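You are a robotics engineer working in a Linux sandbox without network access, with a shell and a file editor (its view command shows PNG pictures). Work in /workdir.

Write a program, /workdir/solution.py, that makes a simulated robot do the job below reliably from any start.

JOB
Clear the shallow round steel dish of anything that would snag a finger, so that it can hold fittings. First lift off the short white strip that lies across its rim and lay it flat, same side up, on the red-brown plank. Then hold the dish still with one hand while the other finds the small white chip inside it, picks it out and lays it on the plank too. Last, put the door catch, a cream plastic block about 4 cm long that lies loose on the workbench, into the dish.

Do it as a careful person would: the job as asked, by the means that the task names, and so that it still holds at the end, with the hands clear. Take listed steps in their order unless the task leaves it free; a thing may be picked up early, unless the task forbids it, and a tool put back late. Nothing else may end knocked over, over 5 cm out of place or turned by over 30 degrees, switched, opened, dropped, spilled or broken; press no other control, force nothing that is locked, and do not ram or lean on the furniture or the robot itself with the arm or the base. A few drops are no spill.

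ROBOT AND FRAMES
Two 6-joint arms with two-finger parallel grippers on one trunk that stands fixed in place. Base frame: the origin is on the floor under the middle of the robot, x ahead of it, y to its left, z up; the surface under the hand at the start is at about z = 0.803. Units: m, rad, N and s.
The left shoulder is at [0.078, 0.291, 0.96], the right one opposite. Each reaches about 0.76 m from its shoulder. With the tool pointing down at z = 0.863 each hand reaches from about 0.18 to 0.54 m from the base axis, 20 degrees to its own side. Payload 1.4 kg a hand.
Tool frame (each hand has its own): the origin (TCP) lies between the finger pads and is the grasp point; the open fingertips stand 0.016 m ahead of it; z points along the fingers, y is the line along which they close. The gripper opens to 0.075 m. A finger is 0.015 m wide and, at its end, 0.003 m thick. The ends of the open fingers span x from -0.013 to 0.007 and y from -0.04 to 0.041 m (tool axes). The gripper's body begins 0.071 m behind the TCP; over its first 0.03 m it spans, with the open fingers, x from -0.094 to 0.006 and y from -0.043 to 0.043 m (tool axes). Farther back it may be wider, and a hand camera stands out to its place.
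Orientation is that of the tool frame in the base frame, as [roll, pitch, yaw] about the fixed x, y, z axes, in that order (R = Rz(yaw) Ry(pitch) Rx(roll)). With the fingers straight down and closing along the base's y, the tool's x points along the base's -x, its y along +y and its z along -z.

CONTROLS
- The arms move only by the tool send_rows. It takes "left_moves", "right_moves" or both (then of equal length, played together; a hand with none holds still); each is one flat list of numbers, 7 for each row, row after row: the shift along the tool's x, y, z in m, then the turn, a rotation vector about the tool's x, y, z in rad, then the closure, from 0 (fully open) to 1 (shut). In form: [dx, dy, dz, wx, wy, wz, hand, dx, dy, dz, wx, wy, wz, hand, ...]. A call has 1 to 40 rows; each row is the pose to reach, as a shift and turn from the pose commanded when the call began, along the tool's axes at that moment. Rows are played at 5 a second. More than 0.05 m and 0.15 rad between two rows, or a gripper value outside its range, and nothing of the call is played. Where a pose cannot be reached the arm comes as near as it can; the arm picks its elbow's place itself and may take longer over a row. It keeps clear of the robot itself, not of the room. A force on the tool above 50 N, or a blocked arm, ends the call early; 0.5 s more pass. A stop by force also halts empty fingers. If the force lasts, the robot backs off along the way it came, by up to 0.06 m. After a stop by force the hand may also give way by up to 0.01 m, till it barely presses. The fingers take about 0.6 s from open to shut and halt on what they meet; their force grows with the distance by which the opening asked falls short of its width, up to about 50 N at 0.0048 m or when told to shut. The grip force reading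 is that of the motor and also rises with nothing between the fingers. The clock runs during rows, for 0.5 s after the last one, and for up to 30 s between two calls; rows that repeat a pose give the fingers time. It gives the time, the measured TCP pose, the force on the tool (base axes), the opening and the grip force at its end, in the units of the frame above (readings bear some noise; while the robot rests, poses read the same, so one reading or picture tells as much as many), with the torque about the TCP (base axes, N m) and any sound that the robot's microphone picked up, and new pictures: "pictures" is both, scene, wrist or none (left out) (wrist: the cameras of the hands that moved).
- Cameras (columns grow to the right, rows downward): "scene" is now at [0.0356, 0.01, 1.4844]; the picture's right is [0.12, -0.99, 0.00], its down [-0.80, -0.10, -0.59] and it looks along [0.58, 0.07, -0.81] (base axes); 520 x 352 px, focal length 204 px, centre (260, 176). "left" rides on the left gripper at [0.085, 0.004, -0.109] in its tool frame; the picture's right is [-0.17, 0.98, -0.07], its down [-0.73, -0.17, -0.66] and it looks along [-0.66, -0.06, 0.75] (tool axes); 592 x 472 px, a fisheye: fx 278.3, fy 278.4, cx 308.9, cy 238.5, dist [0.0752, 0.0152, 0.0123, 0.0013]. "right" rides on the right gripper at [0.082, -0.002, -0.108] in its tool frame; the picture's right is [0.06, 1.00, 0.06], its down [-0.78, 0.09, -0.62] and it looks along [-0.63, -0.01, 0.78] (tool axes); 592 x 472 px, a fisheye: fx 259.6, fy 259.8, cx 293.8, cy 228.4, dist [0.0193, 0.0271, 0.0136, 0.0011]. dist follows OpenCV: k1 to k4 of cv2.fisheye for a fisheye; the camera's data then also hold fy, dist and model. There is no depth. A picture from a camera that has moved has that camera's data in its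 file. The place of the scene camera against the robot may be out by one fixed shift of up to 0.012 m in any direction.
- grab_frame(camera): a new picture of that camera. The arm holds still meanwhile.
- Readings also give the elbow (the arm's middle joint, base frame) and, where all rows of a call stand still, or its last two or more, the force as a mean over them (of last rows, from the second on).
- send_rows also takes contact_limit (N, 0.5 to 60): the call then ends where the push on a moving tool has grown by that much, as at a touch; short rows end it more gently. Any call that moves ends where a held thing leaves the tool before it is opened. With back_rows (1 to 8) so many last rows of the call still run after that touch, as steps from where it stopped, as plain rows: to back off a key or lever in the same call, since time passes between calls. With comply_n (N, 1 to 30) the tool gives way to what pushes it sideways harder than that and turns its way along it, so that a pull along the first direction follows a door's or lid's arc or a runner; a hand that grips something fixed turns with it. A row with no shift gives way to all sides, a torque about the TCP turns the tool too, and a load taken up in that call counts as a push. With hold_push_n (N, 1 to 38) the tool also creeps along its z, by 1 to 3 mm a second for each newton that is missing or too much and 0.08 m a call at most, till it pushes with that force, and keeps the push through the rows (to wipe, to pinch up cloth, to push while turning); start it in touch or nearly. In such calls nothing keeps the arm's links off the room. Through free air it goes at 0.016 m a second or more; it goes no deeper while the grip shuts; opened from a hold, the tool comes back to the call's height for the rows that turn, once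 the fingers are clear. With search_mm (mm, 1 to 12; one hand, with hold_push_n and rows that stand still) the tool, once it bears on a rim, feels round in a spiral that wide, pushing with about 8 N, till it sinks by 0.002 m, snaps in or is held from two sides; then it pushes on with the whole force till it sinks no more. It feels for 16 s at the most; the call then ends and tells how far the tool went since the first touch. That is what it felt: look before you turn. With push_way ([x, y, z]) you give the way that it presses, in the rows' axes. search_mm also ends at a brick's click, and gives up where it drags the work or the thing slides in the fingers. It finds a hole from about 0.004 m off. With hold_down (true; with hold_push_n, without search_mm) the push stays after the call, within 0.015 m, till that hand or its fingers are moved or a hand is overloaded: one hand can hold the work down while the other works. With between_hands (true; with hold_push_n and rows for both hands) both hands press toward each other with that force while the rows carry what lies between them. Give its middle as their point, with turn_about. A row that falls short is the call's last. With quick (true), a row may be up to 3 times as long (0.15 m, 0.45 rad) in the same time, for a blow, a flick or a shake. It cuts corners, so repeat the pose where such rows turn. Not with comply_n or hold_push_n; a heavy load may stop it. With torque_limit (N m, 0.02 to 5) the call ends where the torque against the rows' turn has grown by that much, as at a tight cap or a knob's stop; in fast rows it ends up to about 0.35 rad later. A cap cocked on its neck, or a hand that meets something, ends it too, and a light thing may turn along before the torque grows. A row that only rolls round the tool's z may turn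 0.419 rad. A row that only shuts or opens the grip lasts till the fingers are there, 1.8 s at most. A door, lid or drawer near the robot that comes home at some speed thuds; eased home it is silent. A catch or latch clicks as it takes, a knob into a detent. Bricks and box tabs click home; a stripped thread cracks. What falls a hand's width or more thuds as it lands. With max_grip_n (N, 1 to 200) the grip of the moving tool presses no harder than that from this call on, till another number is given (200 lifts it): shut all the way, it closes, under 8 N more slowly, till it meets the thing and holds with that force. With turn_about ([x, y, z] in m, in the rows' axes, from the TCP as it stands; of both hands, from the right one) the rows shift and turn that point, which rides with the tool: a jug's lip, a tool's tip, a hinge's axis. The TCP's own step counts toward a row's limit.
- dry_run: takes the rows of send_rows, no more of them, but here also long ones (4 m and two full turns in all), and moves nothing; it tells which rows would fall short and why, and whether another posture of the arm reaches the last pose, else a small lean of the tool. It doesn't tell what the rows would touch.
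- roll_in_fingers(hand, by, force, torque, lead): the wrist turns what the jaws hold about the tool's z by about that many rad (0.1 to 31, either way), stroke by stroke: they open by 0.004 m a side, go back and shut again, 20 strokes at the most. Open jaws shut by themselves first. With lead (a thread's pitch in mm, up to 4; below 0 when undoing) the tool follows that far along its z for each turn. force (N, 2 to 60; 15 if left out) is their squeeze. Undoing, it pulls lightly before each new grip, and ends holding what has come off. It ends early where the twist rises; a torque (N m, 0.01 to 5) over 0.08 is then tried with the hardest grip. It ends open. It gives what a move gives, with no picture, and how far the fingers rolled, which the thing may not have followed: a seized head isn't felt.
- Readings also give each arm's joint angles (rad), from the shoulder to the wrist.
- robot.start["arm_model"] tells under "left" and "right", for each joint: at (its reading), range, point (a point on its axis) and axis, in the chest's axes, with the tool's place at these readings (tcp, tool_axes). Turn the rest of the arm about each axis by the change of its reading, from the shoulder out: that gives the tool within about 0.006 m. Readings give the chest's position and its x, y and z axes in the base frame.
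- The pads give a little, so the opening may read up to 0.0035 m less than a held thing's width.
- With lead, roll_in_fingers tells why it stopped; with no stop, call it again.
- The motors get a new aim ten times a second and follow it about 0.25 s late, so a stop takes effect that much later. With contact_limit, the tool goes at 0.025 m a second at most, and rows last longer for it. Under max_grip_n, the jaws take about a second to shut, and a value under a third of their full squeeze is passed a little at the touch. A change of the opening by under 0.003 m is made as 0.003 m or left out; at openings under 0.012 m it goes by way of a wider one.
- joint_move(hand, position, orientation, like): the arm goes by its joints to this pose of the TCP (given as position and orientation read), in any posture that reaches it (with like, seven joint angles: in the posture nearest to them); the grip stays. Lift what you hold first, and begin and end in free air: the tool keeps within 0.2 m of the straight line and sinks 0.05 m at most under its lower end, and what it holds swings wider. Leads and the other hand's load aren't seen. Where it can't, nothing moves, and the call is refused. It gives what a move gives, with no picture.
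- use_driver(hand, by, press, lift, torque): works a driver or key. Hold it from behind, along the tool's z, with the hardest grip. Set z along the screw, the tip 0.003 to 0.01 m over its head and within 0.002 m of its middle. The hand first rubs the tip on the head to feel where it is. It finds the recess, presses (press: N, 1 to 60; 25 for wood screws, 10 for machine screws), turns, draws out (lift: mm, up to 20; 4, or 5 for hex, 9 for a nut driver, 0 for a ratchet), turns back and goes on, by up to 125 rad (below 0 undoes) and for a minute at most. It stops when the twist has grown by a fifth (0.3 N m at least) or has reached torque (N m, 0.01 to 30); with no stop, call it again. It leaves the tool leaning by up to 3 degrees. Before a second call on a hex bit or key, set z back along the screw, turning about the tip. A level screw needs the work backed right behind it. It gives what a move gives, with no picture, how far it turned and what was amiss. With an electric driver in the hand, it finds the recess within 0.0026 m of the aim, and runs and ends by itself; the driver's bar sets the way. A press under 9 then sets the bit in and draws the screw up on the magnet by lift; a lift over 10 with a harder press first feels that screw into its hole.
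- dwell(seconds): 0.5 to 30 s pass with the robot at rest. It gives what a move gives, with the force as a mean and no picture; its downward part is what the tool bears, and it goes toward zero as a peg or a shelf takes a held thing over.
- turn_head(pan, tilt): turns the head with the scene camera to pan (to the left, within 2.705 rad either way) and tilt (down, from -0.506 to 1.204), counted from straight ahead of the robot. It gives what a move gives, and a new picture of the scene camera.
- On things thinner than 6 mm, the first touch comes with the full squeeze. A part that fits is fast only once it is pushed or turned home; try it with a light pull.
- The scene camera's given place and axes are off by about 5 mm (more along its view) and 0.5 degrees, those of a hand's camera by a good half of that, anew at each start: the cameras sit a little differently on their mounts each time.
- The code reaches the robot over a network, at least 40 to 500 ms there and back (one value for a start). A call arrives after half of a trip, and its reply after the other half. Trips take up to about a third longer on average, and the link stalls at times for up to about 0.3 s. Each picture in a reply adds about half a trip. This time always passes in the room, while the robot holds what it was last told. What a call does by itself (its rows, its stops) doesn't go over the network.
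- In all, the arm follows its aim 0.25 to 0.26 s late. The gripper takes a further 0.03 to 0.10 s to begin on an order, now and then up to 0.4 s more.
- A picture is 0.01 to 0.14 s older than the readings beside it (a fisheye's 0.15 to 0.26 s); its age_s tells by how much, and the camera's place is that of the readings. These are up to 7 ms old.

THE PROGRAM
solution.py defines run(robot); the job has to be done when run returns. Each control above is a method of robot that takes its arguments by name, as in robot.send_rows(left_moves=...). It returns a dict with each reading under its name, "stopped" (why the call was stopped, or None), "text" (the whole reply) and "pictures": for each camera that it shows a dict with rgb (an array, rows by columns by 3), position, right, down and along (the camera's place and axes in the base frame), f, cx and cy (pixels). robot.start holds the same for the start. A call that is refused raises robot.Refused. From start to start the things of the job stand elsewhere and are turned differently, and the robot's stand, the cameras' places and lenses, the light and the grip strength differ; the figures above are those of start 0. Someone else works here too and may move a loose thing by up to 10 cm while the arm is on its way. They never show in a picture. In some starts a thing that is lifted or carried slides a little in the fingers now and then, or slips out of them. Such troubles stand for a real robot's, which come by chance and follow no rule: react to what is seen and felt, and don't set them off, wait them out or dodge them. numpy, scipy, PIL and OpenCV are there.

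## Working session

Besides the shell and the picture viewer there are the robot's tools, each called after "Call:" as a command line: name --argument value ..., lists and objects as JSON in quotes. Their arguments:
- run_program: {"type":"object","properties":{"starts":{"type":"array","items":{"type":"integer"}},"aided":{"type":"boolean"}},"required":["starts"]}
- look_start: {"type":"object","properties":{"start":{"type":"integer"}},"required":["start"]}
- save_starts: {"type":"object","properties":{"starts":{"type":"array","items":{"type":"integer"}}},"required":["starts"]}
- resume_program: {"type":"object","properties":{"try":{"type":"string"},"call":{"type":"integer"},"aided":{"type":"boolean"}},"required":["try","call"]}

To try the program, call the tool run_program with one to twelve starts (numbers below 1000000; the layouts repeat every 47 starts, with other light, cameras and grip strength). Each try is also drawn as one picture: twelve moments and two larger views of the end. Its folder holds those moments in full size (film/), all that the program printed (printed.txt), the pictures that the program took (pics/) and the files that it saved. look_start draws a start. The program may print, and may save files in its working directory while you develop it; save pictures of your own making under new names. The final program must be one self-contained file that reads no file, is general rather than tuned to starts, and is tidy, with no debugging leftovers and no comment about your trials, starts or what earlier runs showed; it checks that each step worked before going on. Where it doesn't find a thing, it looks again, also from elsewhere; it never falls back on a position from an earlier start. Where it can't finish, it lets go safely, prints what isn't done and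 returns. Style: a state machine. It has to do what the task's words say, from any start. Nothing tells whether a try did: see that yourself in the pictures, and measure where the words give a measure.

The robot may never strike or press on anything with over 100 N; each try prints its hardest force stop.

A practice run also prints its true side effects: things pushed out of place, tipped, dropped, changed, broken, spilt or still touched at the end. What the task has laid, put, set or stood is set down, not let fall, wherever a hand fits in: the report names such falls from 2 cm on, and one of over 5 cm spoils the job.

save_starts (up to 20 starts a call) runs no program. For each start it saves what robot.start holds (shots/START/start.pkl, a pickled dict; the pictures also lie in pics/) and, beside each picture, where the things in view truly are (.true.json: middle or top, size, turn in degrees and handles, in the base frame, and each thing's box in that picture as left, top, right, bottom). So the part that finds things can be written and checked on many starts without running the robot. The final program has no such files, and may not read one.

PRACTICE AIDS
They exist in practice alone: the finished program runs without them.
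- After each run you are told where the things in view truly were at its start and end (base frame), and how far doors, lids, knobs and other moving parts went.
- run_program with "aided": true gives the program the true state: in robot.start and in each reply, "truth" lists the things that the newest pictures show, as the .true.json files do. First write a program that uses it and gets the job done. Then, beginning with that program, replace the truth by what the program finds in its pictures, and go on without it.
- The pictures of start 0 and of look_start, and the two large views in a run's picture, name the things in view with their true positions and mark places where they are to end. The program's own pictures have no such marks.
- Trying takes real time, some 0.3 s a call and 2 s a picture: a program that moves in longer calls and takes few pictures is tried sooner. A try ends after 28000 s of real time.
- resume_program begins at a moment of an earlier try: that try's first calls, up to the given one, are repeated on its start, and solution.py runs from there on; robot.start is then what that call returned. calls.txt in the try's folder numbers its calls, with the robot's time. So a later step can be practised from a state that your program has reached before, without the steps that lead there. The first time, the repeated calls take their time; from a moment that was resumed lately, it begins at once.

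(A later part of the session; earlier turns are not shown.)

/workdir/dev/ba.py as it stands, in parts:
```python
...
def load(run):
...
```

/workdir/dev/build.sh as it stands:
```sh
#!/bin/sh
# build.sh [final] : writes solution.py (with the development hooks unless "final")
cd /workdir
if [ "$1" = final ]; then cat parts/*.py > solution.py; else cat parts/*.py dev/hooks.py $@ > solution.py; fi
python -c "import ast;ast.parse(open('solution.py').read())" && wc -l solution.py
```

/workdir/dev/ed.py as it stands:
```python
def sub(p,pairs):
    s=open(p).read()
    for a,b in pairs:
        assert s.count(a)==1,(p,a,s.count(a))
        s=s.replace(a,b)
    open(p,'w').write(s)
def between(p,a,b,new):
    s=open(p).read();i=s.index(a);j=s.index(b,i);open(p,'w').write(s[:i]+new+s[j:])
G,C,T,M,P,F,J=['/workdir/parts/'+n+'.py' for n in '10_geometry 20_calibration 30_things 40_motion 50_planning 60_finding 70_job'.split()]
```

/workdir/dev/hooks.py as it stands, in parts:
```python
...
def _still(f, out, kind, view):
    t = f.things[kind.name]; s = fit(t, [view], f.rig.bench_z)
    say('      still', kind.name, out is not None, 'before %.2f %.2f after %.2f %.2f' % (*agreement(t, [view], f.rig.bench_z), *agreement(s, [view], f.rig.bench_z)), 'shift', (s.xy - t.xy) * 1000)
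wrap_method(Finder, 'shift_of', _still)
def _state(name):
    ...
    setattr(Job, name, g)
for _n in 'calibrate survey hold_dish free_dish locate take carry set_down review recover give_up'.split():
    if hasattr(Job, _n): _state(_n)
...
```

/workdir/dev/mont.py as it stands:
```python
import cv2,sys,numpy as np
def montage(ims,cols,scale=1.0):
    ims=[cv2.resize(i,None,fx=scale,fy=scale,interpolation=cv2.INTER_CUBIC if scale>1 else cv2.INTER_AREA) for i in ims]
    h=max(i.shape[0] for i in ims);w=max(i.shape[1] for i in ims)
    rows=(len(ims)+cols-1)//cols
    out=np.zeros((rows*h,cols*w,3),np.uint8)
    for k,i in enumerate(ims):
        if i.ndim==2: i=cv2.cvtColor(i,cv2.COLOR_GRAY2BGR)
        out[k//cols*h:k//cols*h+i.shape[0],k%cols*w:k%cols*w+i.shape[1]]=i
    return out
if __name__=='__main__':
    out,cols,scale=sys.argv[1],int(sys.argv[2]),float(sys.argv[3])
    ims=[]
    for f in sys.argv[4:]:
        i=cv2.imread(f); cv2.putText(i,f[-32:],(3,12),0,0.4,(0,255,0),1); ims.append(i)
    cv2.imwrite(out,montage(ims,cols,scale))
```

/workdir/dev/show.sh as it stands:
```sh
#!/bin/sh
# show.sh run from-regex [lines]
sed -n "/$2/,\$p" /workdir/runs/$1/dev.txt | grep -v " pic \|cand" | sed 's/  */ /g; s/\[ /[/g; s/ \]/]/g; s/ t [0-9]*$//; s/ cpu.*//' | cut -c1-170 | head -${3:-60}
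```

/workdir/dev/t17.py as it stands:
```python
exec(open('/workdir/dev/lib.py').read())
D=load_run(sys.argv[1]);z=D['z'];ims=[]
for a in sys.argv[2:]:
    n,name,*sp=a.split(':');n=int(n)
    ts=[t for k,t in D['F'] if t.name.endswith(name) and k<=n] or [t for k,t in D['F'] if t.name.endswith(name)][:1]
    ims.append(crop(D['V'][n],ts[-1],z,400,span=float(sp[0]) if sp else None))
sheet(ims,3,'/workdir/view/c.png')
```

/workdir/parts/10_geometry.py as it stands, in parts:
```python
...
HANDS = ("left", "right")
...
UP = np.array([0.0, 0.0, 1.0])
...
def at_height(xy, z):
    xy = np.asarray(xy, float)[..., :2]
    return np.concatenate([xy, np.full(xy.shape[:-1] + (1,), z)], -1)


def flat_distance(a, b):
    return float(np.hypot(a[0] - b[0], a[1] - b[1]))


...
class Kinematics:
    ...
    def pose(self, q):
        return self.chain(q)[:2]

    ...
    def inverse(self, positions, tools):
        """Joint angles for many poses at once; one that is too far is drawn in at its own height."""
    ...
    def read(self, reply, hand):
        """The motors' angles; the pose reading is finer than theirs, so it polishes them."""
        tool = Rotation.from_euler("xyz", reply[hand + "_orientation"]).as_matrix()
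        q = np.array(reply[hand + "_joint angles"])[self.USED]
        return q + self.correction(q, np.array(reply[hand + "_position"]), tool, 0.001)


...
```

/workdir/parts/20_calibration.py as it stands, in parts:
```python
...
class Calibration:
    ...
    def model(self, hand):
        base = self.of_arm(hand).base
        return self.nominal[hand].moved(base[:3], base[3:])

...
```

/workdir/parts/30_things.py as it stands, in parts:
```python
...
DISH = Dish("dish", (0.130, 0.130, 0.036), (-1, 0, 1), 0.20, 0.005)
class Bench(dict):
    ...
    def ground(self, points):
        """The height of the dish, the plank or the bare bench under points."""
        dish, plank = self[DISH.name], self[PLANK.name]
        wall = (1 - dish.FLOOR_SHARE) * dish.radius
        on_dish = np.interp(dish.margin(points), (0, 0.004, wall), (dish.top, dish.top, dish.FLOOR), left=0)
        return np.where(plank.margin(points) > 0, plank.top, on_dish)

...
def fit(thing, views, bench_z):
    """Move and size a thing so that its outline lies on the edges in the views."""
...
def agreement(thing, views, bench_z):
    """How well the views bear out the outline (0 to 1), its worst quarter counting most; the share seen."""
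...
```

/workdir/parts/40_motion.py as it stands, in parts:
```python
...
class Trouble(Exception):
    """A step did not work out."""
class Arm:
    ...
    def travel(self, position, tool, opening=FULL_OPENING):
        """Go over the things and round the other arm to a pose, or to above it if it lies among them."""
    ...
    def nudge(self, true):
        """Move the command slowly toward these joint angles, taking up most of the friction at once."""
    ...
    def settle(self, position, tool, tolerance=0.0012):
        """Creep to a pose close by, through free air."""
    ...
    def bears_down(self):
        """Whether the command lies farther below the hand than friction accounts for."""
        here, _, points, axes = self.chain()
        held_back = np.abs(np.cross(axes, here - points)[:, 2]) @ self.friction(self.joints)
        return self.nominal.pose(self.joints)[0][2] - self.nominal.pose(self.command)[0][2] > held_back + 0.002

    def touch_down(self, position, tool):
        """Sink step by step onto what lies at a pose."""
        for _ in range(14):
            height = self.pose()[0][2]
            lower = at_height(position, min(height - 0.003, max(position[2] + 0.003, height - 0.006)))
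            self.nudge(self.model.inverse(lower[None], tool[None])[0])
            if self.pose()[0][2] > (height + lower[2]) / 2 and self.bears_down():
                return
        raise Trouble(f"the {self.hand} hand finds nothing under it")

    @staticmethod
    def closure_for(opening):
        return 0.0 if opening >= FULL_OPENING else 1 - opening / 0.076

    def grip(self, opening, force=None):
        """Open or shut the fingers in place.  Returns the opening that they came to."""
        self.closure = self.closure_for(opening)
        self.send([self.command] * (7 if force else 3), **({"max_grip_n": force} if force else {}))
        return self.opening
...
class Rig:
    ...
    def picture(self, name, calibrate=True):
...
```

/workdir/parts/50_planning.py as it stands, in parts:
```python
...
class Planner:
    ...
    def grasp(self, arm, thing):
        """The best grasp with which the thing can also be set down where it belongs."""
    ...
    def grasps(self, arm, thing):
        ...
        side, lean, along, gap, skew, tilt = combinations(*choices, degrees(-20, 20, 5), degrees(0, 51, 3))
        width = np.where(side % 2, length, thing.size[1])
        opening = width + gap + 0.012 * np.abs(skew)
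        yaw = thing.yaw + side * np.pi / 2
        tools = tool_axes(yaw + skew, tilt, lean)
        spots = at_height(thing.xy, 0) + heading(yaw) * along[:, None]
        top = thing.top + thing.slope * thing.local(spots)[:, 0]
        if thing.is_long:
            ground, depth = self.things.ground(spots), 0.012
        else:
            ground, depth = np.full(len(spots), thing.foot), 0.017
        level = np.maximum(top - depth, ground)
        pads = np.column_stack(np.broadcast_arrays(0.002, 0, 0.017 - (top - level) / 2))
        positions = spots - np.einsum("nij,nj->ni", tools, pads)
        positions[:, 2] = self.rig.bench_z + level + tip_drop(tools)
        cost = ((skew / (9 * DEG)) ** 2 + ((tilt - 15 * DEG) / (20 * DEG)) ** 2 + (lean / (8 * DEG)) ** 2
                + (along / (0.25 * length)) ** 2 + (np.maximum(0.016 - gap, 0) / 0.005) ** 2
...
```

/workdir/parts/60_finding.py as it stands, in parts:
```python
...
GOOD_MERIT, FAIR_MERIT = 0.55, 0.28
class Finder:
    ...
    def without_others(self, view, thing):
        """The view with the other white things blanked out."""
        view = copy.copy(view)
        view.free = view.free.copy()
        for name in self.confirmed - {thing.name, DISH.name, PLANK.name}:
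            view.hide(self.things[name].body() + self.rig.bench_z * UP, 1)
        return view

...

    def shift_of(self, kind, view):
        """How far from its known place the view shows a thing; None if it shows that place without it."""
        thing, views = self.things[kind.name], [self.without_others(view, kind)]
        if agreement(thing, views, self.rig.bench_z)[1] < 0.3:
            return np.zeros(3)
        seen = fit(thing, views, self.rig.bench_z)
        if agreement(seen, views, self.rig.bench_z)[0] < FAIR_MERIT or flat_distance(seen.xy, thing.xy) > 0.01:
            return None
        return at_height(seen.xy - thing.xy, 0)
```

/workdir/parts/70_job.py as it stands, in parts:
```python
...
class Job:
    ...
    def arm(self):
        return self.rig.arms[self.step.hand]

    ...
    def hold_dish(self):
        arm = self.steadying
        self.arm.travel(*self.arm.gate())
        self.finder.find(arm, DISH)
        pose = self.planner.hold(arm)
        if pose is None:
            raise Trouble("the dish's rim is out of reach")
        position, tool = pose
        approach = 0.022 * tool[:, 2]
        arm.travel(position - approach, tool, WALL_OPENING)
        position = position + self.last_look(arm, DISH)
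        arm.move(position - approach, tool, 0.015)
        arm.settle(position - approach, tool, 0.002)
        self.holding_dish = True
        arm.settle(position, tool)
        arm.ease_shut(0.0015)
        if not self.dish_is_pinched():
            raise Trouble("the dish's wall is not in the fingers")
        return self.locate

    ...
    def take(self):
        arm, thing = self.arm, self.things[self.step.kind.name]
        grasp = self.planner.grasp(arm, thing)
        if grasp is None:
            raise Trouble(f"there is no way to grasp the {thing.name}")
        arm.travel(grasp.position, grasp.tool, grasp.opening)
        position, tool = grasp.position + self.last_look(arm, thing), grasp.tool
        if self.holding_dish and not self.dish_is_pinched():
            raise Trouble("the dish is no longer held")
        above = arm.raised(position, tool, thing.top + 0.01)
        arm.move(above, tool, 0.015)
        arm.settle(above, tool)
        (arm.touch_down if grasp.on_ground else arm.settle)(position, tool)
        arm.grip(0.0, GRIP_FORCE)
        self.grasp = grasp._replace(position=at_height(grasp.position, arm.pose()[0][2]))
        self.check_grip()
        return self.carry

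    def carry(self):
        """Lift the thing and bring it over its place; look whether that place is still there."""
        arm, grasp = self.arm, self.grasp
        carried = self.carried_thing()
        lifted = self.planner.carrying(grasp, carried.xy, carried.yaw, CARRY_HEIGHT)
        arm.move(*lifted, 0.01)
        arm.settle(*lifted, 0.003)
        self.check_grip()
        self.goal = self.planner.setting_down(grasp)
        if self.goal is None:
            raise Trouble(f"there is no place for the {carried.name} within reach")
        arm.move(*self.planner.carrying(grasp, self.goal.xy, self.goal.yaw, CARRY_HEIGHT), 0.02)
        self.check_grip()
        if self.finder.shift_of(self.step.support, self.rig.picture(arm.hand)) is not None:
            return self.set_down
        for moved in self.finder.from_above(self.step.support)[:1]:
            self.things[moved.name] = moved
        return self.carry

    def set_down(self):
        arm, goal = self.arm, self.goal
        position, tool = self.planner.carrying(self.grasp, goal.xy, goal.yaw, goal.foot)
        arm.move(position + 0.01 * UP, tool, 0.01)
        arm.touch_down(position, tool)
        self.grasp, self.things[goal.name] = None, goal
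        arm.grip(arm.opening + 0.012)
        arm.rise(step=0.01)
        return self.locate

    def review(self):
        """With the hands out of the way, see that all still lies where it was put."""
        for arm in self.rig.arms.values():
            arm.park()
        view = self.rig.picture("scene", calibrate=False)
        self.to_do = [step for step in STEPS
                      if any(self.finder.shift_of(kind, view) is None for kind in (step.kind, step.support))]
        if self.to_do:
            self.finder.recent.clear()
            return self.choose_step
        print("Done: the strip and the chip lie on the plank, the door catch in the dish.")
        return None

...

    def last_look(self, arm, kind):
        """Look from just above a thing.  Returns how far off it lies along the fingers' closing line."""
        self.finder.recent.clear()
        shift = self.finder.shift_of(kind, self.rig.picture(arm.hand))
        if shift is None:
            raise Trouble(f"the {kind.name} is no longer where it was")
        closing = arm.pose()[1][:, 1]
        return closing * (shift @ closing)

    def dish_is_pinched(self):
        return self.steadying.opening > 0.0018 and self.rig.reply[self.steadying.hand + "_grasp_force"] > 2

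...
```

```bash
cd /workdir && timeout 100 python dev/t17.py 010_start20 45:strip:.12 43:strip:.12 41:strip:.12; cat dev/t14.py; timeout 100 python dev/t14.py 010_start22 49 60;  timeout 100 python dev/t14.py 010_start22 98 116
```

```text
from lib import *
np.set_printoptions(precision=1)
D=pickle.load(open(f'../runs/{sys.argv[1]}/dev.pkl','rb'))
for e in D['events']:
    if e[0]=='send' and int(sys.argv[2])<=e[1]<=int(sys.argv[3]):
        _,n,h,q0,c0,C,q1,tq=e
        f=lambda v:' '.join('%6.1f'%x for x in v*1000)
        print(n,h[0],'%2d'%len(C),'dc',f(C[-1]-c0),'| dq',f(q1-q0),'| c-q',f(C[-1]-q1),'| q2 %.2f'%q1[2])Traceback (most recent call last):
  File "/workdir/dev/t14.py", line 3, in <module>
    D=pickle.load(open(f'../runs/{sys.argv[1]}/dev.pkl','rb'))
                  ~~~~^^^^^^^^^^^^^^^^^^^^^^^^^^^^^^^^^^^^^^^
FileNotFoundError: [Errno 2] No such file or directory: '../runs/010_start22/dev.pkl'
Traceback (most recent call last):
  File "/workdir/dev/t14.py", line 3, in <module>
    D=pickle.load(open(f'../runs/{sys.argv[1]}/dev.pkl','rb'))
                  ~~~~^^^^^^^^^^^^^^^^^^^^^^^^^^^^^^^^^^^^^^^
FileNotFoundError: [Errno 2] No such file or directory: '../runs/010_start22/dev.pkl'
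```

View /workdir/view/c.png

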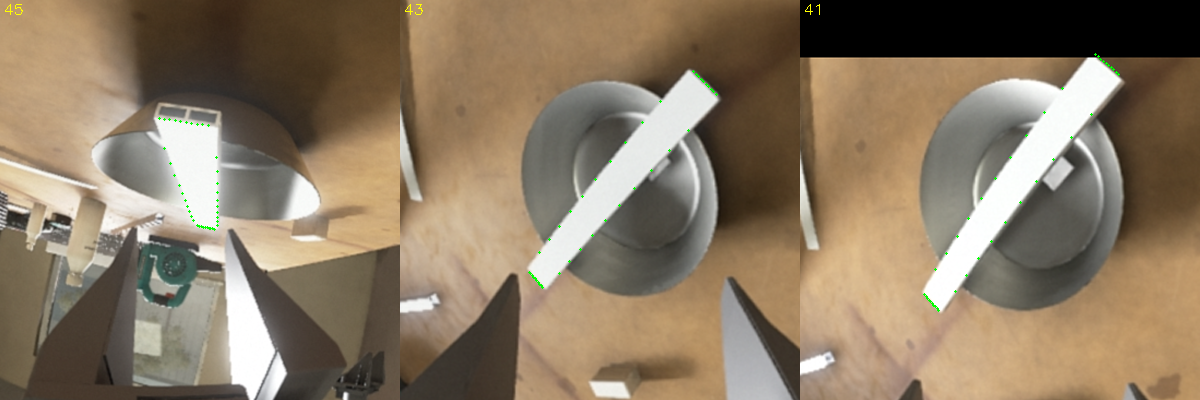

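```bash
cd /workdir/dev && timeout 100 python t14.py 010_start22 49 60;  timeout 100 python t14.py 010_start22 98 116; ./show.sh 010_start22 "== set_down door" 24
cat > t23.py <<'E'
from lib import *
rows=[]
for f in glob.glob('../runs/01[0-9]_*/dev.pkl')+glob.glob('../runs/009_*/dev.pkl'):
    D=pickle.load(open(f,'rb'))
    for h in HANDS:
        R=[(e[5][-1]-e[6],e[6]-e[3],e[7]) for e in D['events'] if e[0]=='send' and e[2]==h and np.abs(e[6]-e[3]).max()<.06]
        if len(R)<8: continue
        lag,dq,tq=map(np.array,zip(*R));o=[]
        for j in range(6):
            a,b=lag[dq[:,j]>.001,j]*1000,lag[dq[:,j]<-.001,j]*1000
            o.append('%5.1f(%.1f) %5.1f(%.1f)'%(*( (a.mean(),a.std()) if len(a) else (0,0)),*((b.mean(),b.std()) if len(b) else (0,0))))
        print(f[8:19],h[0],'|'.join(o[:5]))
E
timeout 100 python t23.py
```

```text
49 r 19 dc -175.0  264.0 -286.8 -188.9 -470.9  879.5 | dq -175.1  295.1 -300.5 -180.3 -472.5  866.6 | c-q   -3.1  -17.4   -0.9   -3.4   -5.8    4.6 | q2 0.63
51 r  8 dc   12.3  -21.3   85.0  -66.4    3.6    2.7 | dq    5.4  -25.3   86.2  -70.0   -1.3    6.0 | c-q    3.9  -13.5   -2.0    0.2   -0.9    1.3 | q2 0.72
52 r  5 dc    2.0   25.7   -8.9    6.4    5.8   -7.3 | dq    3.1    5.5  -19.3   14.3    1.5   -7.0 | c-q    2.8    6.8    8.4   -7.6    3.4    0.9 | q2 0.70
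53 r 14 dc   -0.5   17.5   74.6  -90.3    0.5    5.9 | dq   -1.1   11.9   76.7  -89.9    1.8    2.6 | c-q    3.5   12.4    6.3   -8.1    2.2    4.2 | q2 0.77
54 r  6 dc   -0.3    3.3    5.6   -9.5   -6.5    1.3 | dq   -0.1    3.8    4.3   -8.5   -0.3    2.5 | c-q    3.2   11.8    7.6   -9.0   -4.0    3.0 | q2 0.78
55 r  7 dc    0.0    0.0    0.0    0.0    0.0    0.0 | dq    0.3    5.2   15.1  -30.0   -2.9    2.1 | c-q    2.9    6.6   -7.5   20.9   -1.1    0.8 | q2 0.79
56 r 11 dc    1.2  -32.4 -101.4  105.9    8.5   -7.5 | dq    2.2  -19.3  -71.5  103.4    3.4    1.1 | c-q    2.0   -6.4  -37.4   23.4    4.0   -7.7 | q2 0.72
57 r  6 dc   -9.0   24.4  -28.6   17.5   -0.5   -2.9 | dq   -2.6    2.6  -52.0   33.6    4.9   -2.9 | c-q   -4.4   15.3  -14.0    7.3   -1.5   -7.7 | q2 0.67
58 r  8 dc   -0.5    5.3   36.2  -22.9   -6.7   -0.3 | dq   -2.0   12.2   24.7  -10.5   -4.0   -4.6 | c-q   -2.9    8.5   -2.5   -5.1   -4.2   -3.4 | q2 0.70
59 r  7 dc   -0.3  -25.3   -5.5   -3.4   -1.4   10.4 | dq   -0.5   -2.3   -8.1   -3.1   -0.4    4.7 | c-q   -2.7  -14.5    0.0   -5.4   -5.1    2.2 | q2 0.69
60 r 21 dc   83.3 -715.0 1283.0 -506.3 1139.9 1155.3 | dq   77.9 -715.7 1279.0 -513.1 1125.1 1157.5 | c-q    2.8  -13.9    4.1    1.5    9.7    0.0 | q2 1.97
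98 r 28 dc   90.0  255.0 -238.5 -308.7  538.0 2037.1 | dq   83.0  267.7 -232.1 -317.8  525.0 2028.9 | c-q    3.3    1.3  -15.0    9.1    8.4    6.6 | q2 0.51
100 r 10 dc    0.2   63.9   52.5 -106.0    0.9    0.0 | dq    0.1   56.7   34.0  -84.6    1.4    8.1 | c-q    3.5    8.5    3.5  -12.2    8.0   -1.5 | q2 0.55
101 r  7 dc    0.3  -26.0   -9.5   -7.4    3.0   -7.0 | dq    1.0   -3.9   -7.7  -15.3    2.7   -1.7 | c-q    2.8  -13.5    1.7   -4.3    8.3   -6.9 | q2 0.54
102 r  5 dc   -0.6   -3.4    7.2   13.5    0.6   -3.9 | dq   -1.0   -6.4   24.0   -2.4    3.2   -9.8 | c-q    3.2  -10.5  -15.0   11.6    5.7   -0.9 | q2 0.56
103 r  6 dc   -0.5   24.4  -16.6    8.5  -11.2    9.0 | dq    1.2   -1.9   -7.0   10.2   -1.7    4.1 | c-q    1.4   15.8  -24.6    9.9   -3.8    4.0 | q2 0.56
104 r  5 dc   -8.5    5.1  -10.3   -0.7   -0.7    1.3 | dq   -4.7    2.3   -2.5   -6.2   -2.4    1.1 | c-q   -2.4   18.5  -32.4   15.4   -2.2    4.2 | q2 0.55
105 r  7 dc   -0.3    6.1   47.1  -35.2    6.8    0.3 | dq   -0.7    0.8   28.3  -28.5    0.4    4.0 | c-q   -2.0   23.8  -13.6    8.8    4.3    0.5 | q2 0.58
106 r  6 dc    0.1    8.2   -4.4  -16.0    1.1   -6.9 | dq    0.2   22.3  -33.0   -6.0    2.2   -3.7 | c-q   -2.0    9.7   15.1   -1.2    3.2   -2.7 | q2 0.55
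107 r  6 dc    0.1  -32.8   26.4   -0.4   -7.3    0.1 | dq   -0.5  -19.3   40.9  -23.2   -3.5   -1.4 | c-q   -1.4   -3.8    0.6   21.6   -0.5   -1.1 | q2 0.59
108 r  6 dc    0.4   20.9  -12.8   17.5    6.1    5.7 | dq   -0.7    3.5   -5.9    7.0    2.1    3.4 | c-q   -0.2   13.7   -6.3   32.1    3.5    1.2 | q2 0.59
109 r  6 dc    7.5    3.7   -2.2   10.2    0.5   -6.0 | dq    5.2    2.5  -10.6   16.4    6.1   -1.6 | c-q    2.1   14.9    2.1   25.9   -2.2   -3.2 | q2 0.57
110 r  6 dc    0.4    1.0    7.9  -31.4   -6.1   -0.2 | dq    0.4    7.4    6.4  -45.5   -1.5   -2.1 | c-q    2.2    8.6    3.6   40.0   -6.7   -1.3 | q2 0.58
111 r  7 dc    0.1  -24.9    3.0   35.1   -3.7    6.1 | dq    0.2  -22.2   15.2   49.7   -7.7    5.7 | c-q    2.0    5.8   -8.7   25.5   -2.7   -0.9 | q2 0.60
112 r  6 dc   -0.1   19.2  -13.0  -35.4    9.2   -5.7 | dq    1.8   21.7  -37.2    2.1    5.4    1.2 | c-q    0.0    3.4   15.5  -12.0    1.0   -7.9 | q2 0.56
113 r  6 dc   -8.1  -20.6   18.6   -6.4   -5.9   -4.6 | dq   -6.3   -9.0   28.3  -33.2   -2.3   -4.2 | c-q   -1.7   -8.2    5.8   14.8   -2.6   -8.3 | q2 0.59
114 r  6 dc   -0.1   22.3  -13.6   19.4    0.4   -0.8 | dq    0.8    2.2   -0.5   -3.8   -0.2   -6.4 | c-q   -2.6   11.9   -7.3   38.0   -1.9   -2.7 | q2 0.59
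115 r  6 dc   -0.2    1.8   -2.6   21.7    0.6   10.8 | dq   -0.5    0.7   -5.9   14.4   -1.5    3.3 | c-q   -2.3   13.0   -4.0   45.4    0.2    4.8 | q2 0.58
116 r  6 dc   -0.1    1.2   10.9    8.6    5.0    2.0 | dq   -1.3   -7.0   11.9    3.6    4.3    6.0 | c-q   -1.1   21.1   -5.1   50.3    0.9    0.8 | q2 0.59
== set_down door catch call 166
 TRUTH catch [0.635, 0.031, 0.812] 60.0 tilt 1 [0.8, 0.823] 
 #167 move l to [642.7 31.9] h 14.6 ang [-30. 39. 0.] err [-2.1 1.4 -4.1] [0.4 0.5 -0.1] F [-2.7, 1.2, 1.5] w 19.2
 TRUTH dish [0.641, 0.025, 0.809] 87.0 tilt 0 [0.791, 0.826] 
 TRUTH catch [0.635, 0.031, 0.806] 60.0 tilt 0 [0.795, 0.817] 
 TRUTH dish [0.642, 0.025, 0.809] 87.0 tilt 0 [0.791, 0.826] 
 TRUTH catch [0.636, 0.03, 0.806] 60.0 tilt 0 [0.795, 0.818] 
 TRUTH dish [0.647, 0.023, 0.809] 87.0 tilt 0 [0.791, 0.826] 
 TRUTH catch [0.641, 0.028, 0.807] 60.0 tilt 2 [0.795, 0.819] 
 TRUTH dish [0.646, 0.023, 0.809] 87.0 tilt 0 [0.791, 0.826] 
 TRUTH catch [0.64, 0.028, 0.807] 60.0 tilt 2 [0.795, 0.818] 
 #171 touch l to [642.7 31.9] h 4.6 ang [-30. 39. 0.] err [3.3 -1.3 -0.9] [-0.4 -0.9 -0.] F [-3.7, 2.7, 2.3] w 19.2
 TRUTH catch [0.64, 0.028, 0.806] 60.0 tilt 0 [0.795, 0.817] 
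 #172 grip l [0.0312] w 30.3 gf 0.2 F [-1.7, 1.5, 2.3] at [644.4 31.2 809.]
 TRUTH catch [0.639, 0.028, 0.806] 60.0 tilt 0 [0.795, 0.817] 
 #173 move l to [644.4 31.2] h 59.9 ang [-30.1 39.4 0.] err [-6.7 2.8 2.5] [-0. -0.2 0.1] F [6.1, -2.8, 1.3] w 30.3
== locate door catch call 173
 #174 move l to [567.3 4.2] h 135.4 ang [-104.8 10. 30.] err [-0.2 -0.2 -1.5] [-0.1 0.4 0.2] F [6.9, -2.9, 1.0] w 75.1
 #176 move l to [607.4 40.3] h 92.0 ang [-124.8 -0. 30.] err [-0.9 -0.2 -2.2] [-0. 0.2 -0.] F [0.8, -0.6, 0.7] w 75.1
 FOUND dish xy [655.8 25.2] yaw -0.0 size [129.3 129.3 35.8] foot 0.0 slope 0.00 ERR [9.8 2.2] yaw 3.0
 FOUND door catch xy [649.6 30.] yaw 150.7 size [40.1 18.9 22.] foot 4.0 slope 0.00 ERR [10.6 2.] yaw 0.7
== review None call 177
 #178 move l to [330. 290.] h 182.6 ang [-0. 15. 0.] err [-0.5 -0.4 -0.] [0.1 -0.2 -0.2] F [3.4, -0.7, 0.8] w 75.1
 #179 move l to [170. 500.] h 192.9 ang [55. 10. 0.] err [0.7 -0.1 -0.5] [0.1 -0.1 -0.2] F [1.5, 1.3, 2.2] w 75.1
010_start7/ l  -0.4(3.7)  -2.0(3.3)| 10.3(12.3)   2.8(11.5)| 12.5(14.8)   8.6(18.8)| -2.1(15.1)  -6.7(11.2)|  1.8(2.8)   2.5(3.9)
010_start7/ r   2.5(2.9)   1.5(2.6)| 13.8(6.3)  -4.4(16.2)|  2.4(13.7)  -1.4(16.6)|  1.2(16.4)   3.9(15.7)| -0.3(4.9)  -1.7(2.6)
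010_start22 l   3.1(1.1)  -0.5(4.6)| 13.2(3.6)  -4.0(14.1)| -5.3(7.2)  -6.4(6.5)|  8.1(8.3)   2.3(9.7)|  3.1(3.5)  -0.5(4.3)
010_start22 r   1.5(1.8)  -2.4(1.1)| 12.6(4.1)   0.2(14.1)| -0.2(7.2)  -2.8(13.8)| 15.5(19.6)   4.9(16.3)|  1.0(6.8)  -2.0(3.0)
010_start0/ l   1.8(2.2)  -1.8(0.8)| 10.2(1.9)   0.0(0.0)|  7.3(4.1)   0.0(0.0)|  0.0(0.0)  -9.0(5.8)|  2.3(2.2)   3.2(4.0)
010_start0/ r   2.6(0.6)  -3.0(0.3)| 13.3(4.1)   5.7(17.9)|  7.5(6.9)   4.0(9.4)| -2.0(4.3)  -7.6(7.9)| -0.4(4.6)  -3.7(4.3)
009_start13 l   6.2(1.4)   1.0(4.5)| 10.0(6.7)  -5.3(11.9)| 15.9(18.2)  -0.5(9.5)|  1.6(6.2)  -8.2(13.4)| -0.5(4.0)  -1.5(4.7)
009_start13 r   1.6(3.1)  -1.8(1.5)| 13.2(10.3)   0.5(12.3)| -4.1(15.5)  -3.4(10.0)|  2.1(7.8)  -0.8(13.9)| -5.9(10.0)  -0.7(2.4)
009_start7/ r   4.7(3.1)   0.2(1.5)| 11.6(11.5)  -3.1(10.5)| -4.5(13.9)  -4.2(10.8)|  9.0(17.8)   6.0(12.6)|  4.7(2.1)   1.8(3.5)
009_start1/ l   5.8(2.2)  -5.8(0.0)| 13.4(7.9)  13.2(13.6)|  6.1(7.9)   8.0(3.7)| -9.2(8.9) -12.5(7.2)|  2.9(4.8)   1.2(6.6)
009_start1/ r  -1.3(1.6)  -3.0(1.9)| 14.4(16.9) -11.9(4.0)| -0.5(6.8)   5.5(6.8)| -5.6(6.8)  -2.4(8.8)|  3.5(1.1)   0.6(3.5)
009_start14 l   2.9(1.0)   2.7(0.5)| 19.7(5.8)  19.0(6.0)| -7.7(6.7)  -0.2(4.9)|  2.2(3.3)   7.3(6.3)|  4.8(3.3)   6.7(1.0)
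009_start14 r   0.9(2.2)  -0.8(2.6)| 15.5(10.7)  -5.3(2.9)| -5.2(8.9)   0.0(17.6)| -0.7(10.9)   5.3(7.3)| -1.0(4.2)   0.0(3.2)
```

```bash
cd /workdir
python - <<'E'
exec(open('dev/ed.py').read())
between(M,'    def touch_down(self','    @staticmethod','''    def touch_down(self, position, tool, beyond):
        """Sink step by step onto what lies at a pose, but no farther than so much beyond it."""
        for _ in range(14):
            here, axes = self.pose()
            if here[2] < position[2] - beyond:
                return
            if here[2] > position[2] + 0.007:
                lower, axes = at_height(position, here[2] - 0.005), tool
            else:
                lower = here - 0.003 * UP
            self.nudge(self.model.inverse(lower[None], axes[None])[0])
            if self.pose()[0][2] > (here[2] + lower[2]) / 2 and self.bears_down():
                return

''')
between(F,'    def shift_of(','\n\n\n','''    def still_there(self, kind, view):
        """False if the view shows the thing's known place without it."""
        thing, views = self.things[kind.name], [self.without_others(view, kind)]
        quality, seen = agreement(thing, views, self.rig.bench_z)
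        if seen < 0.3 or quality > FAIR_MERIT:
            return True
        fitted = fit(thing, views, self.rig.bench_z)
        return agreement(fitted, views, self.rig.bench_z)[0] > FAIR_MERIT and flat_distance(fitted.xy, thing.xy) < 0.006''')
between(J,'    def last_look(','    def dish_is_pinched','''    def last_look(self, arm, *kinds):
        """Look from just above things whether they still lie there."""
        self.finder.recent.clear()
        view = self.rig.picture(arm.hand)
        for kind in filter(None, kinds):
            if not self.finder.still_there(kind, view):
                raise Trouble(f"the {kind.name} is no longer where it was")

''')
sub(J,[("        position = position + self.last_look(arm, DISH)\n","        self.last_look(arm, DISH)\n"),
("""        arm.travel(grasp.position, grasp.tool, grasp.opening)
        position, tool = grasp.position + self.last_look(arm, thing), grasp.tool
""","""        position, tool = grasp.position, grasp.tool
        arm.travel(position, tool, grasp.opening)
        self.last_look(arm, thing.inside or thing)
"""),
("        (arm.touch_down if grasp.on_ground else arm.settle)(position, tool)\n","""        if grasp.on_ground:
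            arm.touch_down(position, tool, 0.012)
        else:
            arm.settle(position, tool)
"""),
("if self.finder.shift_of(self.step.support, self.rig.picture(arm.hand)) is not None:","if self.finder.still_there(self.step.support, self.rig.picture(arm.hand)):"),
("        arm.touch_down(position, tool)\n        self.grasp, self","        arm.touch_down(position, tool, 0.001)\n        self.grasp, self"),
("if any(self.finder.shift_of(kind, view) is None for kind in (step.kind, step.support))]","if not all(self.finder.still_there(kind, view) for kind in (step.kind, step.support))]"),
("        arm.settle(*lifted, 0.003)\n","        arm.settle(*lifted, 0.004)\n"),
('''    def last_look(self, arm, *kinds):
        """Look from just above things whether they still lie there."""
        self.finder.recent.clear()
        view = self.rig.picture(arm.hand)
        for kind in filter(None, kinds):
            if not self.finder.still_there(kind, view):
                raise Trouble(f"the {kind.name} is no longer where it was")
''','''    def last_look(self, arm, kind):
        self.finder.recent.clear()
        if not self.finder.still_there(kind, self.rig.picture(arm.hand)):
            raise Trouble(f"the {kind.name} is no longer where it was")
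''')])
sub(P,[("self.things.ground(spots), 0.012","self.things.ground(spots), 0.0105")])
sub('dev/hooks.py',[("out is not None, 'before","out, 'before"),("'shift_of'","'still_there'")])
E
dev/build.sh
cat > dev/sum.py <<'E'
# one-line statistics of runs: python dev/sum.py 011
from lib import *
np.set_printoptions(precision=0)
for f in sorted(glob.glob('/workdir/runs/%s*/dev.txt'%sys.argv[1]),key=lambda f:(f[14:17],int(f.split('start')[1].split('/')[0]))):
    L=open(f).read().split('\n');T={};out=[];st='';mark={};low=[]
    for l in L:
        w=l.split()
        if not w: continue
        if w[0]=='TRUTH': T[w[1]]=(np.array(eval(l[l.index('['):l.index(']')+1]))*1000,int(w[w.index('tilt')+1]))
        if w[0]=='==':
            if st=='hold_dish' and 'dish' in T: out.append('hold%s t%d'%(T['dish'][0]-mark['dish'][0],T['dish'][1]))
            if st=='take' and what in T and what in mark: out.append('take-%s%s t%d w%s'%(what,T[what][0]-mark[what][0],T[what][1],lastw))
            if st=='set_down' and what in T and 'pre' in mark: out.append('fall%d'%(mark['pre'][2]-T[what][0][2]))
            st=w[1];what=w[w.index('call')-1];mark=dict(T);lastw=''
        if len(w)>1 and w[1]=='touch' and what in T: mark['pre']=T[what][0]
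        if len(w)>1 and w[1]=='grip': lastw=w[w.index('w')+1]
        if w[0]=='still':
            k=w.index('before')
            if float(w[k+1])<.5: low.append('%s:%s/%s/%s'%(w[k-2],w[k+1],w[k+4],w[k+2]))
    print(f[14:].split('/')[0],' '.join(out).replace('. ',' ').replace('.]',']').replace('  ',' ').replace('[ ','['),'LOW',*low)
E
```

```text
1714 solution.py
```

Call:
run_program --starts '[20,2,4,5,6,8,9,10]' --aided true

```text
start 20: the program ran to its end; ended at 544 s after 201 calls; force stops 0; side effects: none; picture: runs/011_start20/film.png
truly, at the start (base frame, m): short trim strip middle [0.633, 0.036, 0.843], turned 93.0 degrees; hardwood plank middle [0.554, -0.221, 0.813], turned 147.0 degrees; steel parts dish middle [0.633, 0.036, 0.822], turned 93.0 degrees; door catch middle [0.515, 0.175, 0.815], turned 157.0 degrees; screw tub middle [0.624, -0.6, 0.846], turned 70.0 degrees
truly, at the end (base frame, m): short trim strip middle [0.531, -0.209, 0.825], turned -32.0 degrees; hardwood plank middle [0.554, -0.221, 0.813], turned 147.0 degrees; steel parts dish middle [0.632, 0.039, 0.822], turned 92.0 degrees; plastic chip middle [0.653, -0.289, 0.823], turned 86.0 degrees; door catch middle [0.624, 0.044, 0.819], turned -120.0 degrees
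take: the strip is not in the fingers
Done: the strip and the chip lie on the plank, the door catch in the dish.

start 2: the program ran to its end; ended at 380 s after 151 calls; force stops 0; side effects: none; picture: runs/011_start2/film.png
truly, at the start (base frame, m): short trim strip middle [0.422, -0.057, 0.84], turned 89.0 degrees; hardwood plank middle [0.387, -0.343, 0.811], turned -71.0 degrees; steel parts dish middle [0.423, -0.057, 0.819], turned 89.0 degrees; plastic chip middle [0.422, -0.08, 0.807], turned 89.0 degrees; door catch middle [0.349, 0.066, 0.812], turned 28.0 degrees; bottle cap middle [0.665, 0.229, 0.945], turned -77.0 degrees; refill bottle middle [0.665, 0.229, 0.876], turned -77.0 degrees; cordless blower middle [0.576, 0.556, 0.901], turned 140.0 degrees
truly, at the end (base frame, m): short trim strip middle [0.368, -0.304, 0.823], turned 109.0 degrees; hardwood plank middle [0.387, -0.343, 0.811], turned -71.0 degrees; steel parts dish middle [0.424, -0.057, 0.819], turned 90.0 degrees; plastic chip middle [0.416, -0.433, 0.822], turned 49.0 degrees; door catch middle [0.349, 0.066, 0.812], turned 28.0 degrees; screw tub middle [0.362, -0.673, 0.844], turned 45.0 degrees; cordless blower middle [0.576, 0.556, 0.901], turned 140.0 degrees
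truly, parts that move: spray button slides from 0 (shut) to 4 (open) mm: -0 at the start, -0 to -0 on the way, -0 at the end; battery release button slides from 0 (shut) to 4 (open) mm: -0 at the start, -0 to -0 on the way, -0 at the end; hinge arm turns from 0 (shut) to 100 (open) degrees: -0 at the start, -0 to -0 on the way, -0 at the end; blower trigger slides from 0 (shut) to 7 (open) mm: -0 at the start, -0 to -0 on the way, -0 at the end
Not done: lay the chip on the plank while the dish is held; put the door catch into the dish

start 4: the program ran to its end; ended at 442 s after 158 calls; force stops 0; side effects: none; picture: runs/011_start4/film.png
truly, at the start (base frame, m): short trim strip middle [0.511, -0.005, 0.838], turned 96.0 degrees; hardwood plank middle [0.565, -0.296, 0.806], turned -62.0 degrees; steel parts dish middle [0.511, -0.005, 0.816], turned 96.0 degrees; plastic chip middle [0.514, -0.03, 0.803], turned 96.0 degrees; door catch middle [0.374, 0.253, 0.809], turned 84.0 degrees
truly, at the end (base frame, m): short trim strip middle [0.564, -0.295, 0.817], turned -62.0 degrees; hardwood plank middle [0.565, -0.296, 0.806], turned -62.0 degrees; steel parts dish middle [0.512, -0.004, 0.816], turned 97.0 degrees; plastic chip middle [0.5, -0.173, 0.816], turned 72.0 degrees; door catch middle [0.501, -0.002, 0.813], turned 60.0 degrees
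truly, parts that move: blower trigger slides from 0 (shut) to 7 (open) mm: -0 at the start, -0 to -0 on the way, -0 at the end
Done: the strip and the chip lie on the plank, the door catch in the dish.

start 5: the program ran to its end; ended at 213 s after 102 calls; force stops 0; side effects: none; picture: runs/011_start5/film.png
truly, at the start (base frame, m): short trim strip middle [0.511, 0.03, 0.847], turned 86.0 degrees; hardwood plank middle [0.404, -0.246, 0.818], turned 100.0 degrees; steel parts dish middle [0.511, 0.03, 0.826], turned 86.0 degrees; plastic chip middle [0.509, 0.007, 0.814], turned 86.0 degrees; door catch middle [0.441, 0.264, 0.82], turned -73.0 degrees; screw tub middle [0.435, -0.598, 0.852], turned 38.0 degrees; refill bottle middle [0.736, 0.307, 0.883], turned -174.0 degrees; bottle cap middle [0.736, 0.307, 0.953], turned -174.0 degrees
truly, at the end (base frame, m): short trim strip middle [0.399, -0.239, 0.829], turned 98.0 degrees; hardwood plank middle [0.404, -0.246, 0.818], turned 100.0 degrees; steel parts dish middle [0.511, 0.03, 0.826], turned 86.0 degrees; plastic chip middle [0.509, 0.007, 0.814], turned 86.0 degrees; door catch middle [0.441, 0.264, 0.82], turned -73.0 degrees; screw tub middle [0.435, -0.598, 0.852], turned 38.0 degrees; yellow duster middle [0.393, -0.793, 0.81], its own corners [[0.527, -0.929, 0.81], [0.53, -0.669, 0.81], [0.267, -0.662, 0.81], [0.264, -0.922, 0.81]], 100% lying open
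Not done: lay the strip on the plank; lay the chip on the plank while the dish is held; put the door catch into the dish

start 6: the program ran to its end; ended at 614 s after 260 calls; force stops 0; side effects: refill bottle tipped; refill bottle was pushed out of place; refill bottle/cap was dropped, not set down; picture: runs/011_start6/film.png
truly, at the start (base frame, m): short trim strip middle [0.433, -0.053, 0.843], turned 88.0 degrees; hardwood plank middle [0.417, -0.356, 0.814], turned 92.0 degrees; steel parts dish middle [0.433, -0.053, 0.823], turned 88.0 degrees; plastic chip middle [0.432, -0.076, 0.811], turned 88.0 degrees; door catch middle [0.343, 0.132, 0.817], turned 100.0 degrees; bottle cap middle [0.662, 0.263, 0.949], turned -67.0 degrees; refill bottle middle [0.662, 0.263, 0.879], turned -67.0 degrees; battery release button middle [0.666, 0.537, 0.966], slid to -0.0 (shut 0.0, open 0.004); blower trigger middle [0.59, 0.637, 0.964], slid to -0.0 (shut 0.0, open 0.007); large battery pack middle [0.671, 0.53, 0.908], turned 37.0 degrees
truly, at the end (base frame, m): short trim strip middle [0.412, -0.335, 0.826], turned 92.0 degrees; hardwood plank middle [0.417, -0.356, 0.814], turned 92.0 degrees; steel parts dish middle [0.436, -0.054, 0.823], turned 91.0 degrees; plastic chip middle [0.412, -0.202, 0.825], turned 47.0 degrees; door catch middle [0.268, 0.081, 0.817], turned 100.0 degrees; screw tub middle [0.42, -0.694, 0.848], turned 38.0 degrees
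truly, parts that move: battery release button slides from 0 (shut) to 4 (open) mm: -0 at the start, -0 to -0 on the way, -0 at the end; blower trigger slides from 0 (shut) to 7 (open) mm: -0 at the start, -0 to -0 on the way, -0 at the end; charge gauge key slides from 0 (shut) to 2 (open) mm: -0 at the start, -0 to -0 on the way, -0 at the end; hinge arm turns from 0 (shut) to 100 (open) degrees: -0 at the start, -0 to -0 on the way, -0 at the end; spray button slides from 0 (shut) to 4 (open) mm: -0 at the start, -0 to -0 on the way, -0 at the end; tape lock slides from 0 (shut) to 7 (open) mm: 0 at the start, 0 to 0 on the way, 0 at the end; tape hook slides from 0 (shut) to 400 (open) mm: -0 at the start, -0 to -0 on the way, -0 at the end
take: the door catch is no longer where it was
take: the door catch is no longer where it was
take: the door catch is no longer where it was
take: the door catch is no longer where it was
take: the door catch is no longer where it was
take: the door catch is no longer where it was
take: the door catch is no longer where it was
take: the door catch is no longer where it was
take: the door catch is no longer where it was
take: the door catch is no longer where it was
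Not done: put the door catch into the dish

start 8: the program ran to its end; ended at 430 s after 158 calls; force stops 0; side effects: none; picture: runs/011_start8/film.png
truly, at the start (base frame, m): short trim strip middle [0.49, 0.075, 0.835], turned 84.0 degrees; hardwood plank middle [0.43, -0.205, 0.805], turned -61.0 degrees; steel parts dish middle [0.49, 0.075, 0.814], turned 84.0 degrees; plastic chip middle [0.487, 0.052, 0.802], turned 84.0 degrees; door catch middle [0.433, 0.188, 0.808], turned 54.0 degrees
truly, at the end (base frame, m): short trim strip middle [0.424, -0.198, 0.817], turned 119.0 degrees; hardwood plank middle [0.43, -0.205, 0.805], turned -61.0 degrees; steel parts dish middle [0.494, 0.076, 0.814], turned 88.0 degrees; plastic chip middle [0.367, -0.089, 0.816], turned 28.0 degrees; door catch middle [0.495, 0.074, 0.812], turned 60.0 degrees; screw tub middle [0.437, -0.551, 0.839], turned 132.0 degrees; yellow duster middle [0.336, -0.741, 0.797], its own corners [[0.464, -0.883, 0.798], [0.478, -0.623, 0.797], [0.216, -0.605, 0.797], [0.201, -0.865, 0.797]], 100% lying open
Done: the strip and the chip lie on the plank, the door catch in the dish.

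start 9: the program ran to its end; ended at 339 s after 146 calls; force stops 0; side effects: none; picture: runs/011_start9/film.png
truly, at the start (base frame, m): short trim strip middle [0.483, -0.006, 0.834], turned 95.0 degrees; hardwood plank middle [0.483, -0.328, 0.805], turned -7.0 degrees; steel parts dish middle [0.483, -0.006, 0.814], turned 95.0 degrees; door catch middle [0.353, 0.056, 0.807], turned 42.0 degrees
truly, at the end (base frame, m): short trim strip middle [0.484, -0.326, 0.816], turned -8.0 degrees; hardwood plank middle [0.483, -0.324, 0.805], turned -8.0 degrees; steel parts dish middle [0.479, -0.006, 0.814], turned 93.0 degrees; plastic chip middle [0.359, -0.305, 0.815], turned 37.0 degrees; door catch middle [0.476, -0.005, 0.811], turned 50.0 degrees; screw tub middle [0.522, -0.61, 0.839], turned 64.0 degrees
Done: the strip and the chip lie on the plank, the door catch in the dish.

start 10: the program ran to its end; ended at 430 s after 175 calls; force stops 0; side effects: none; picture: runs/011_start10/film.png
truly, at the start (base frame, m): short trim strip middle [0.478, 0.064, 0.833], turned 92.0 degrees; hardwood plank middle [0.402, -0.186, 0.803], turned -140.0 degrees; steel parts dish middle [0.478, 0.064, 0.812], turned 92.0 degrees; plastic chip middle [0.479, 0.041, 0.8], turned 92.0 degrees; door catch middle [0.485, 0.297, 0.805], turned -139.0 degrees
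truly, at the end (base frame, m): short trim strip middle [0.403, -0.186, 0.815], turned 40.0 degrees; hardwood plank middle [0.402, -0.186, 0.803], turned -140.0 degrees; steel parts dish middle [0.478, 0.064, 0.812], turned 92.0 degrees; door catch middle [0.478, 0.064, 0.809], turned -130.0 degrees; screw tub middle [0.526, -0.535, 0.837], turned 62.0 degrees; yellow duster middle [0.452, -0.766, 0.795], its own corners [[0.6, -0.887, 0.795], [0.574, -0.628, 0.795], [0.312, -0.65, 0.795], [0.338, -0.909, 0.795]], 100% lying open
truly, parts that move: spray button slides from 0 (shut) to 4 (open) mm: -0 at the start, -0 to -0 on the way, -0 at the end; blower trigger slides from 0 (shut) to 7 (open) mm: -0 at the start, -0 to -0 on the way, -0 at the end
take: the door catch is not in the fingers
Done: the strip and the chip lie on the plank, the door catch in the dish.
```

```bash
cd /workdir && python dev/sum.py 011
```

```text
011_start2 take-strip[0 0 0] t0 w19.0 fall6 hold[0 0 1] t1 take-chip[2 0 -1] t0 w17.3 fall0 LOW plank:0.23/0.25/0.38 plank:0.28/0.30/0.38 dish:0.48/0.51/0.77 plank:0.17/0.27/0.95 plank:0.16/0.36/0.97 plank:0.17/0.31/0.97 plank:0.16/0.32/0.97 plank:0.17/0.34/0.97 plank:0.17/0.32/0.97 plank:0.17/0.31/0.97 plank:0.17/0.31/0.97 plank:0.17/0.30/0.97 plank:0.16/0.31/0.97
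011_start4 take-strip[1 0 0] t0 w20.1 fall1 hold[1 1 1] t0 take-chip[0 0 0] t0 w16.8 fall0 take-catch[0 0 0] t0 w18.2 fall0 LOW plank:0.36/0.47/0.40 dish:0.35/1.00/0.83
011_start5 take-strip[1 0 0] t0 w19.0 LOW plank:0.22/0.21/0.47 plank:0.17/0.21/0.45 plank:0.14/0.20/0.47 plank:0.18/0.20/0.45 plank:0.18/0.20/0.45 plank:0.16/0.20/0.45 plank:0.18/0.20/0.45 plank:0.17/0.20/0.45 plank:0.18/0.21/0.45 plank:0.18/0.21/0.45
011_start6 take-strip[0 0 0] t0 w18.9 fall7 hold[2 -1 0] t1 take-chip[1 1 0] t0 w16.8 fall0 take-catch[-75 -51  0] t0 w take-catch[0 0 0] t0 w take-catch[0 0 0] t0 w take-catch[0 0 0] t0 w take-catch[0 0 0] t0 w take-catch[0 0 0] t0 w take-catch[0 0 0] t0 w take-catch[0 0 0] t0 w take-catch[0 0 0] t0 w take-catch[0 0 0] t0 w LOW plank:0.28/0.28/0.38 plank:0.25/0.31/0.38 plank:0.44/0.61/0.50 catch:0.01/0.01/1.00 catch:0.25/1.00/1.00 catch:0.06/1.00/1.00 catch:0.07/1.00/1.00 catch:0.21/1.00/1.00 catch:0.22/1.00/1.00 catch:0.24/1.00/1.00 catch:0.22/1.00/1.00 catch:0.24/1.00/1.00 catch:0.25/1.00/1.00
011_start8 take-strip[2 0 0] t0 w18.5 fall0 hold[2 0 1] t1 take-chip[2 1 -1] t0 w17.9 fall0 take-catch[-1 -1 0] t0 w20.7 fall0 LOW plank:0.33/0.33/0.45
011_start9 take-strip[-1 0 0] t0 w18.7 fall4 hold[-4 0 1] t1 take-chip[1 1 0] t0 w15.7 fall0 take-catch[0 0 0] t0 w21.1 fall0 LOW plank:0.46/0.47/0.40
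011_start10 take-strip[0 0 0] t0 w19.2 fall4 hold[0 0 1] t0 take-chip[1 1 0] t0 w17.6 fall0 take-catch[18 -65  0] t0 w0.0 take-catch[1 2 0] t0 w18.2 fall0 LOW plank:0.32/0.32/0.45
011_start20 take-strip[24 1 0] t0 w0.0 take-strip[4 1 1] t0 w20.7 fall12 hold[-1 3 1] t1 take-chip[1 2 -1] t0 w18.3 fall0 take-catch[-1 0 0] t0 w19.9 fall0 LOW strip:0.37/0.32/1.00
```

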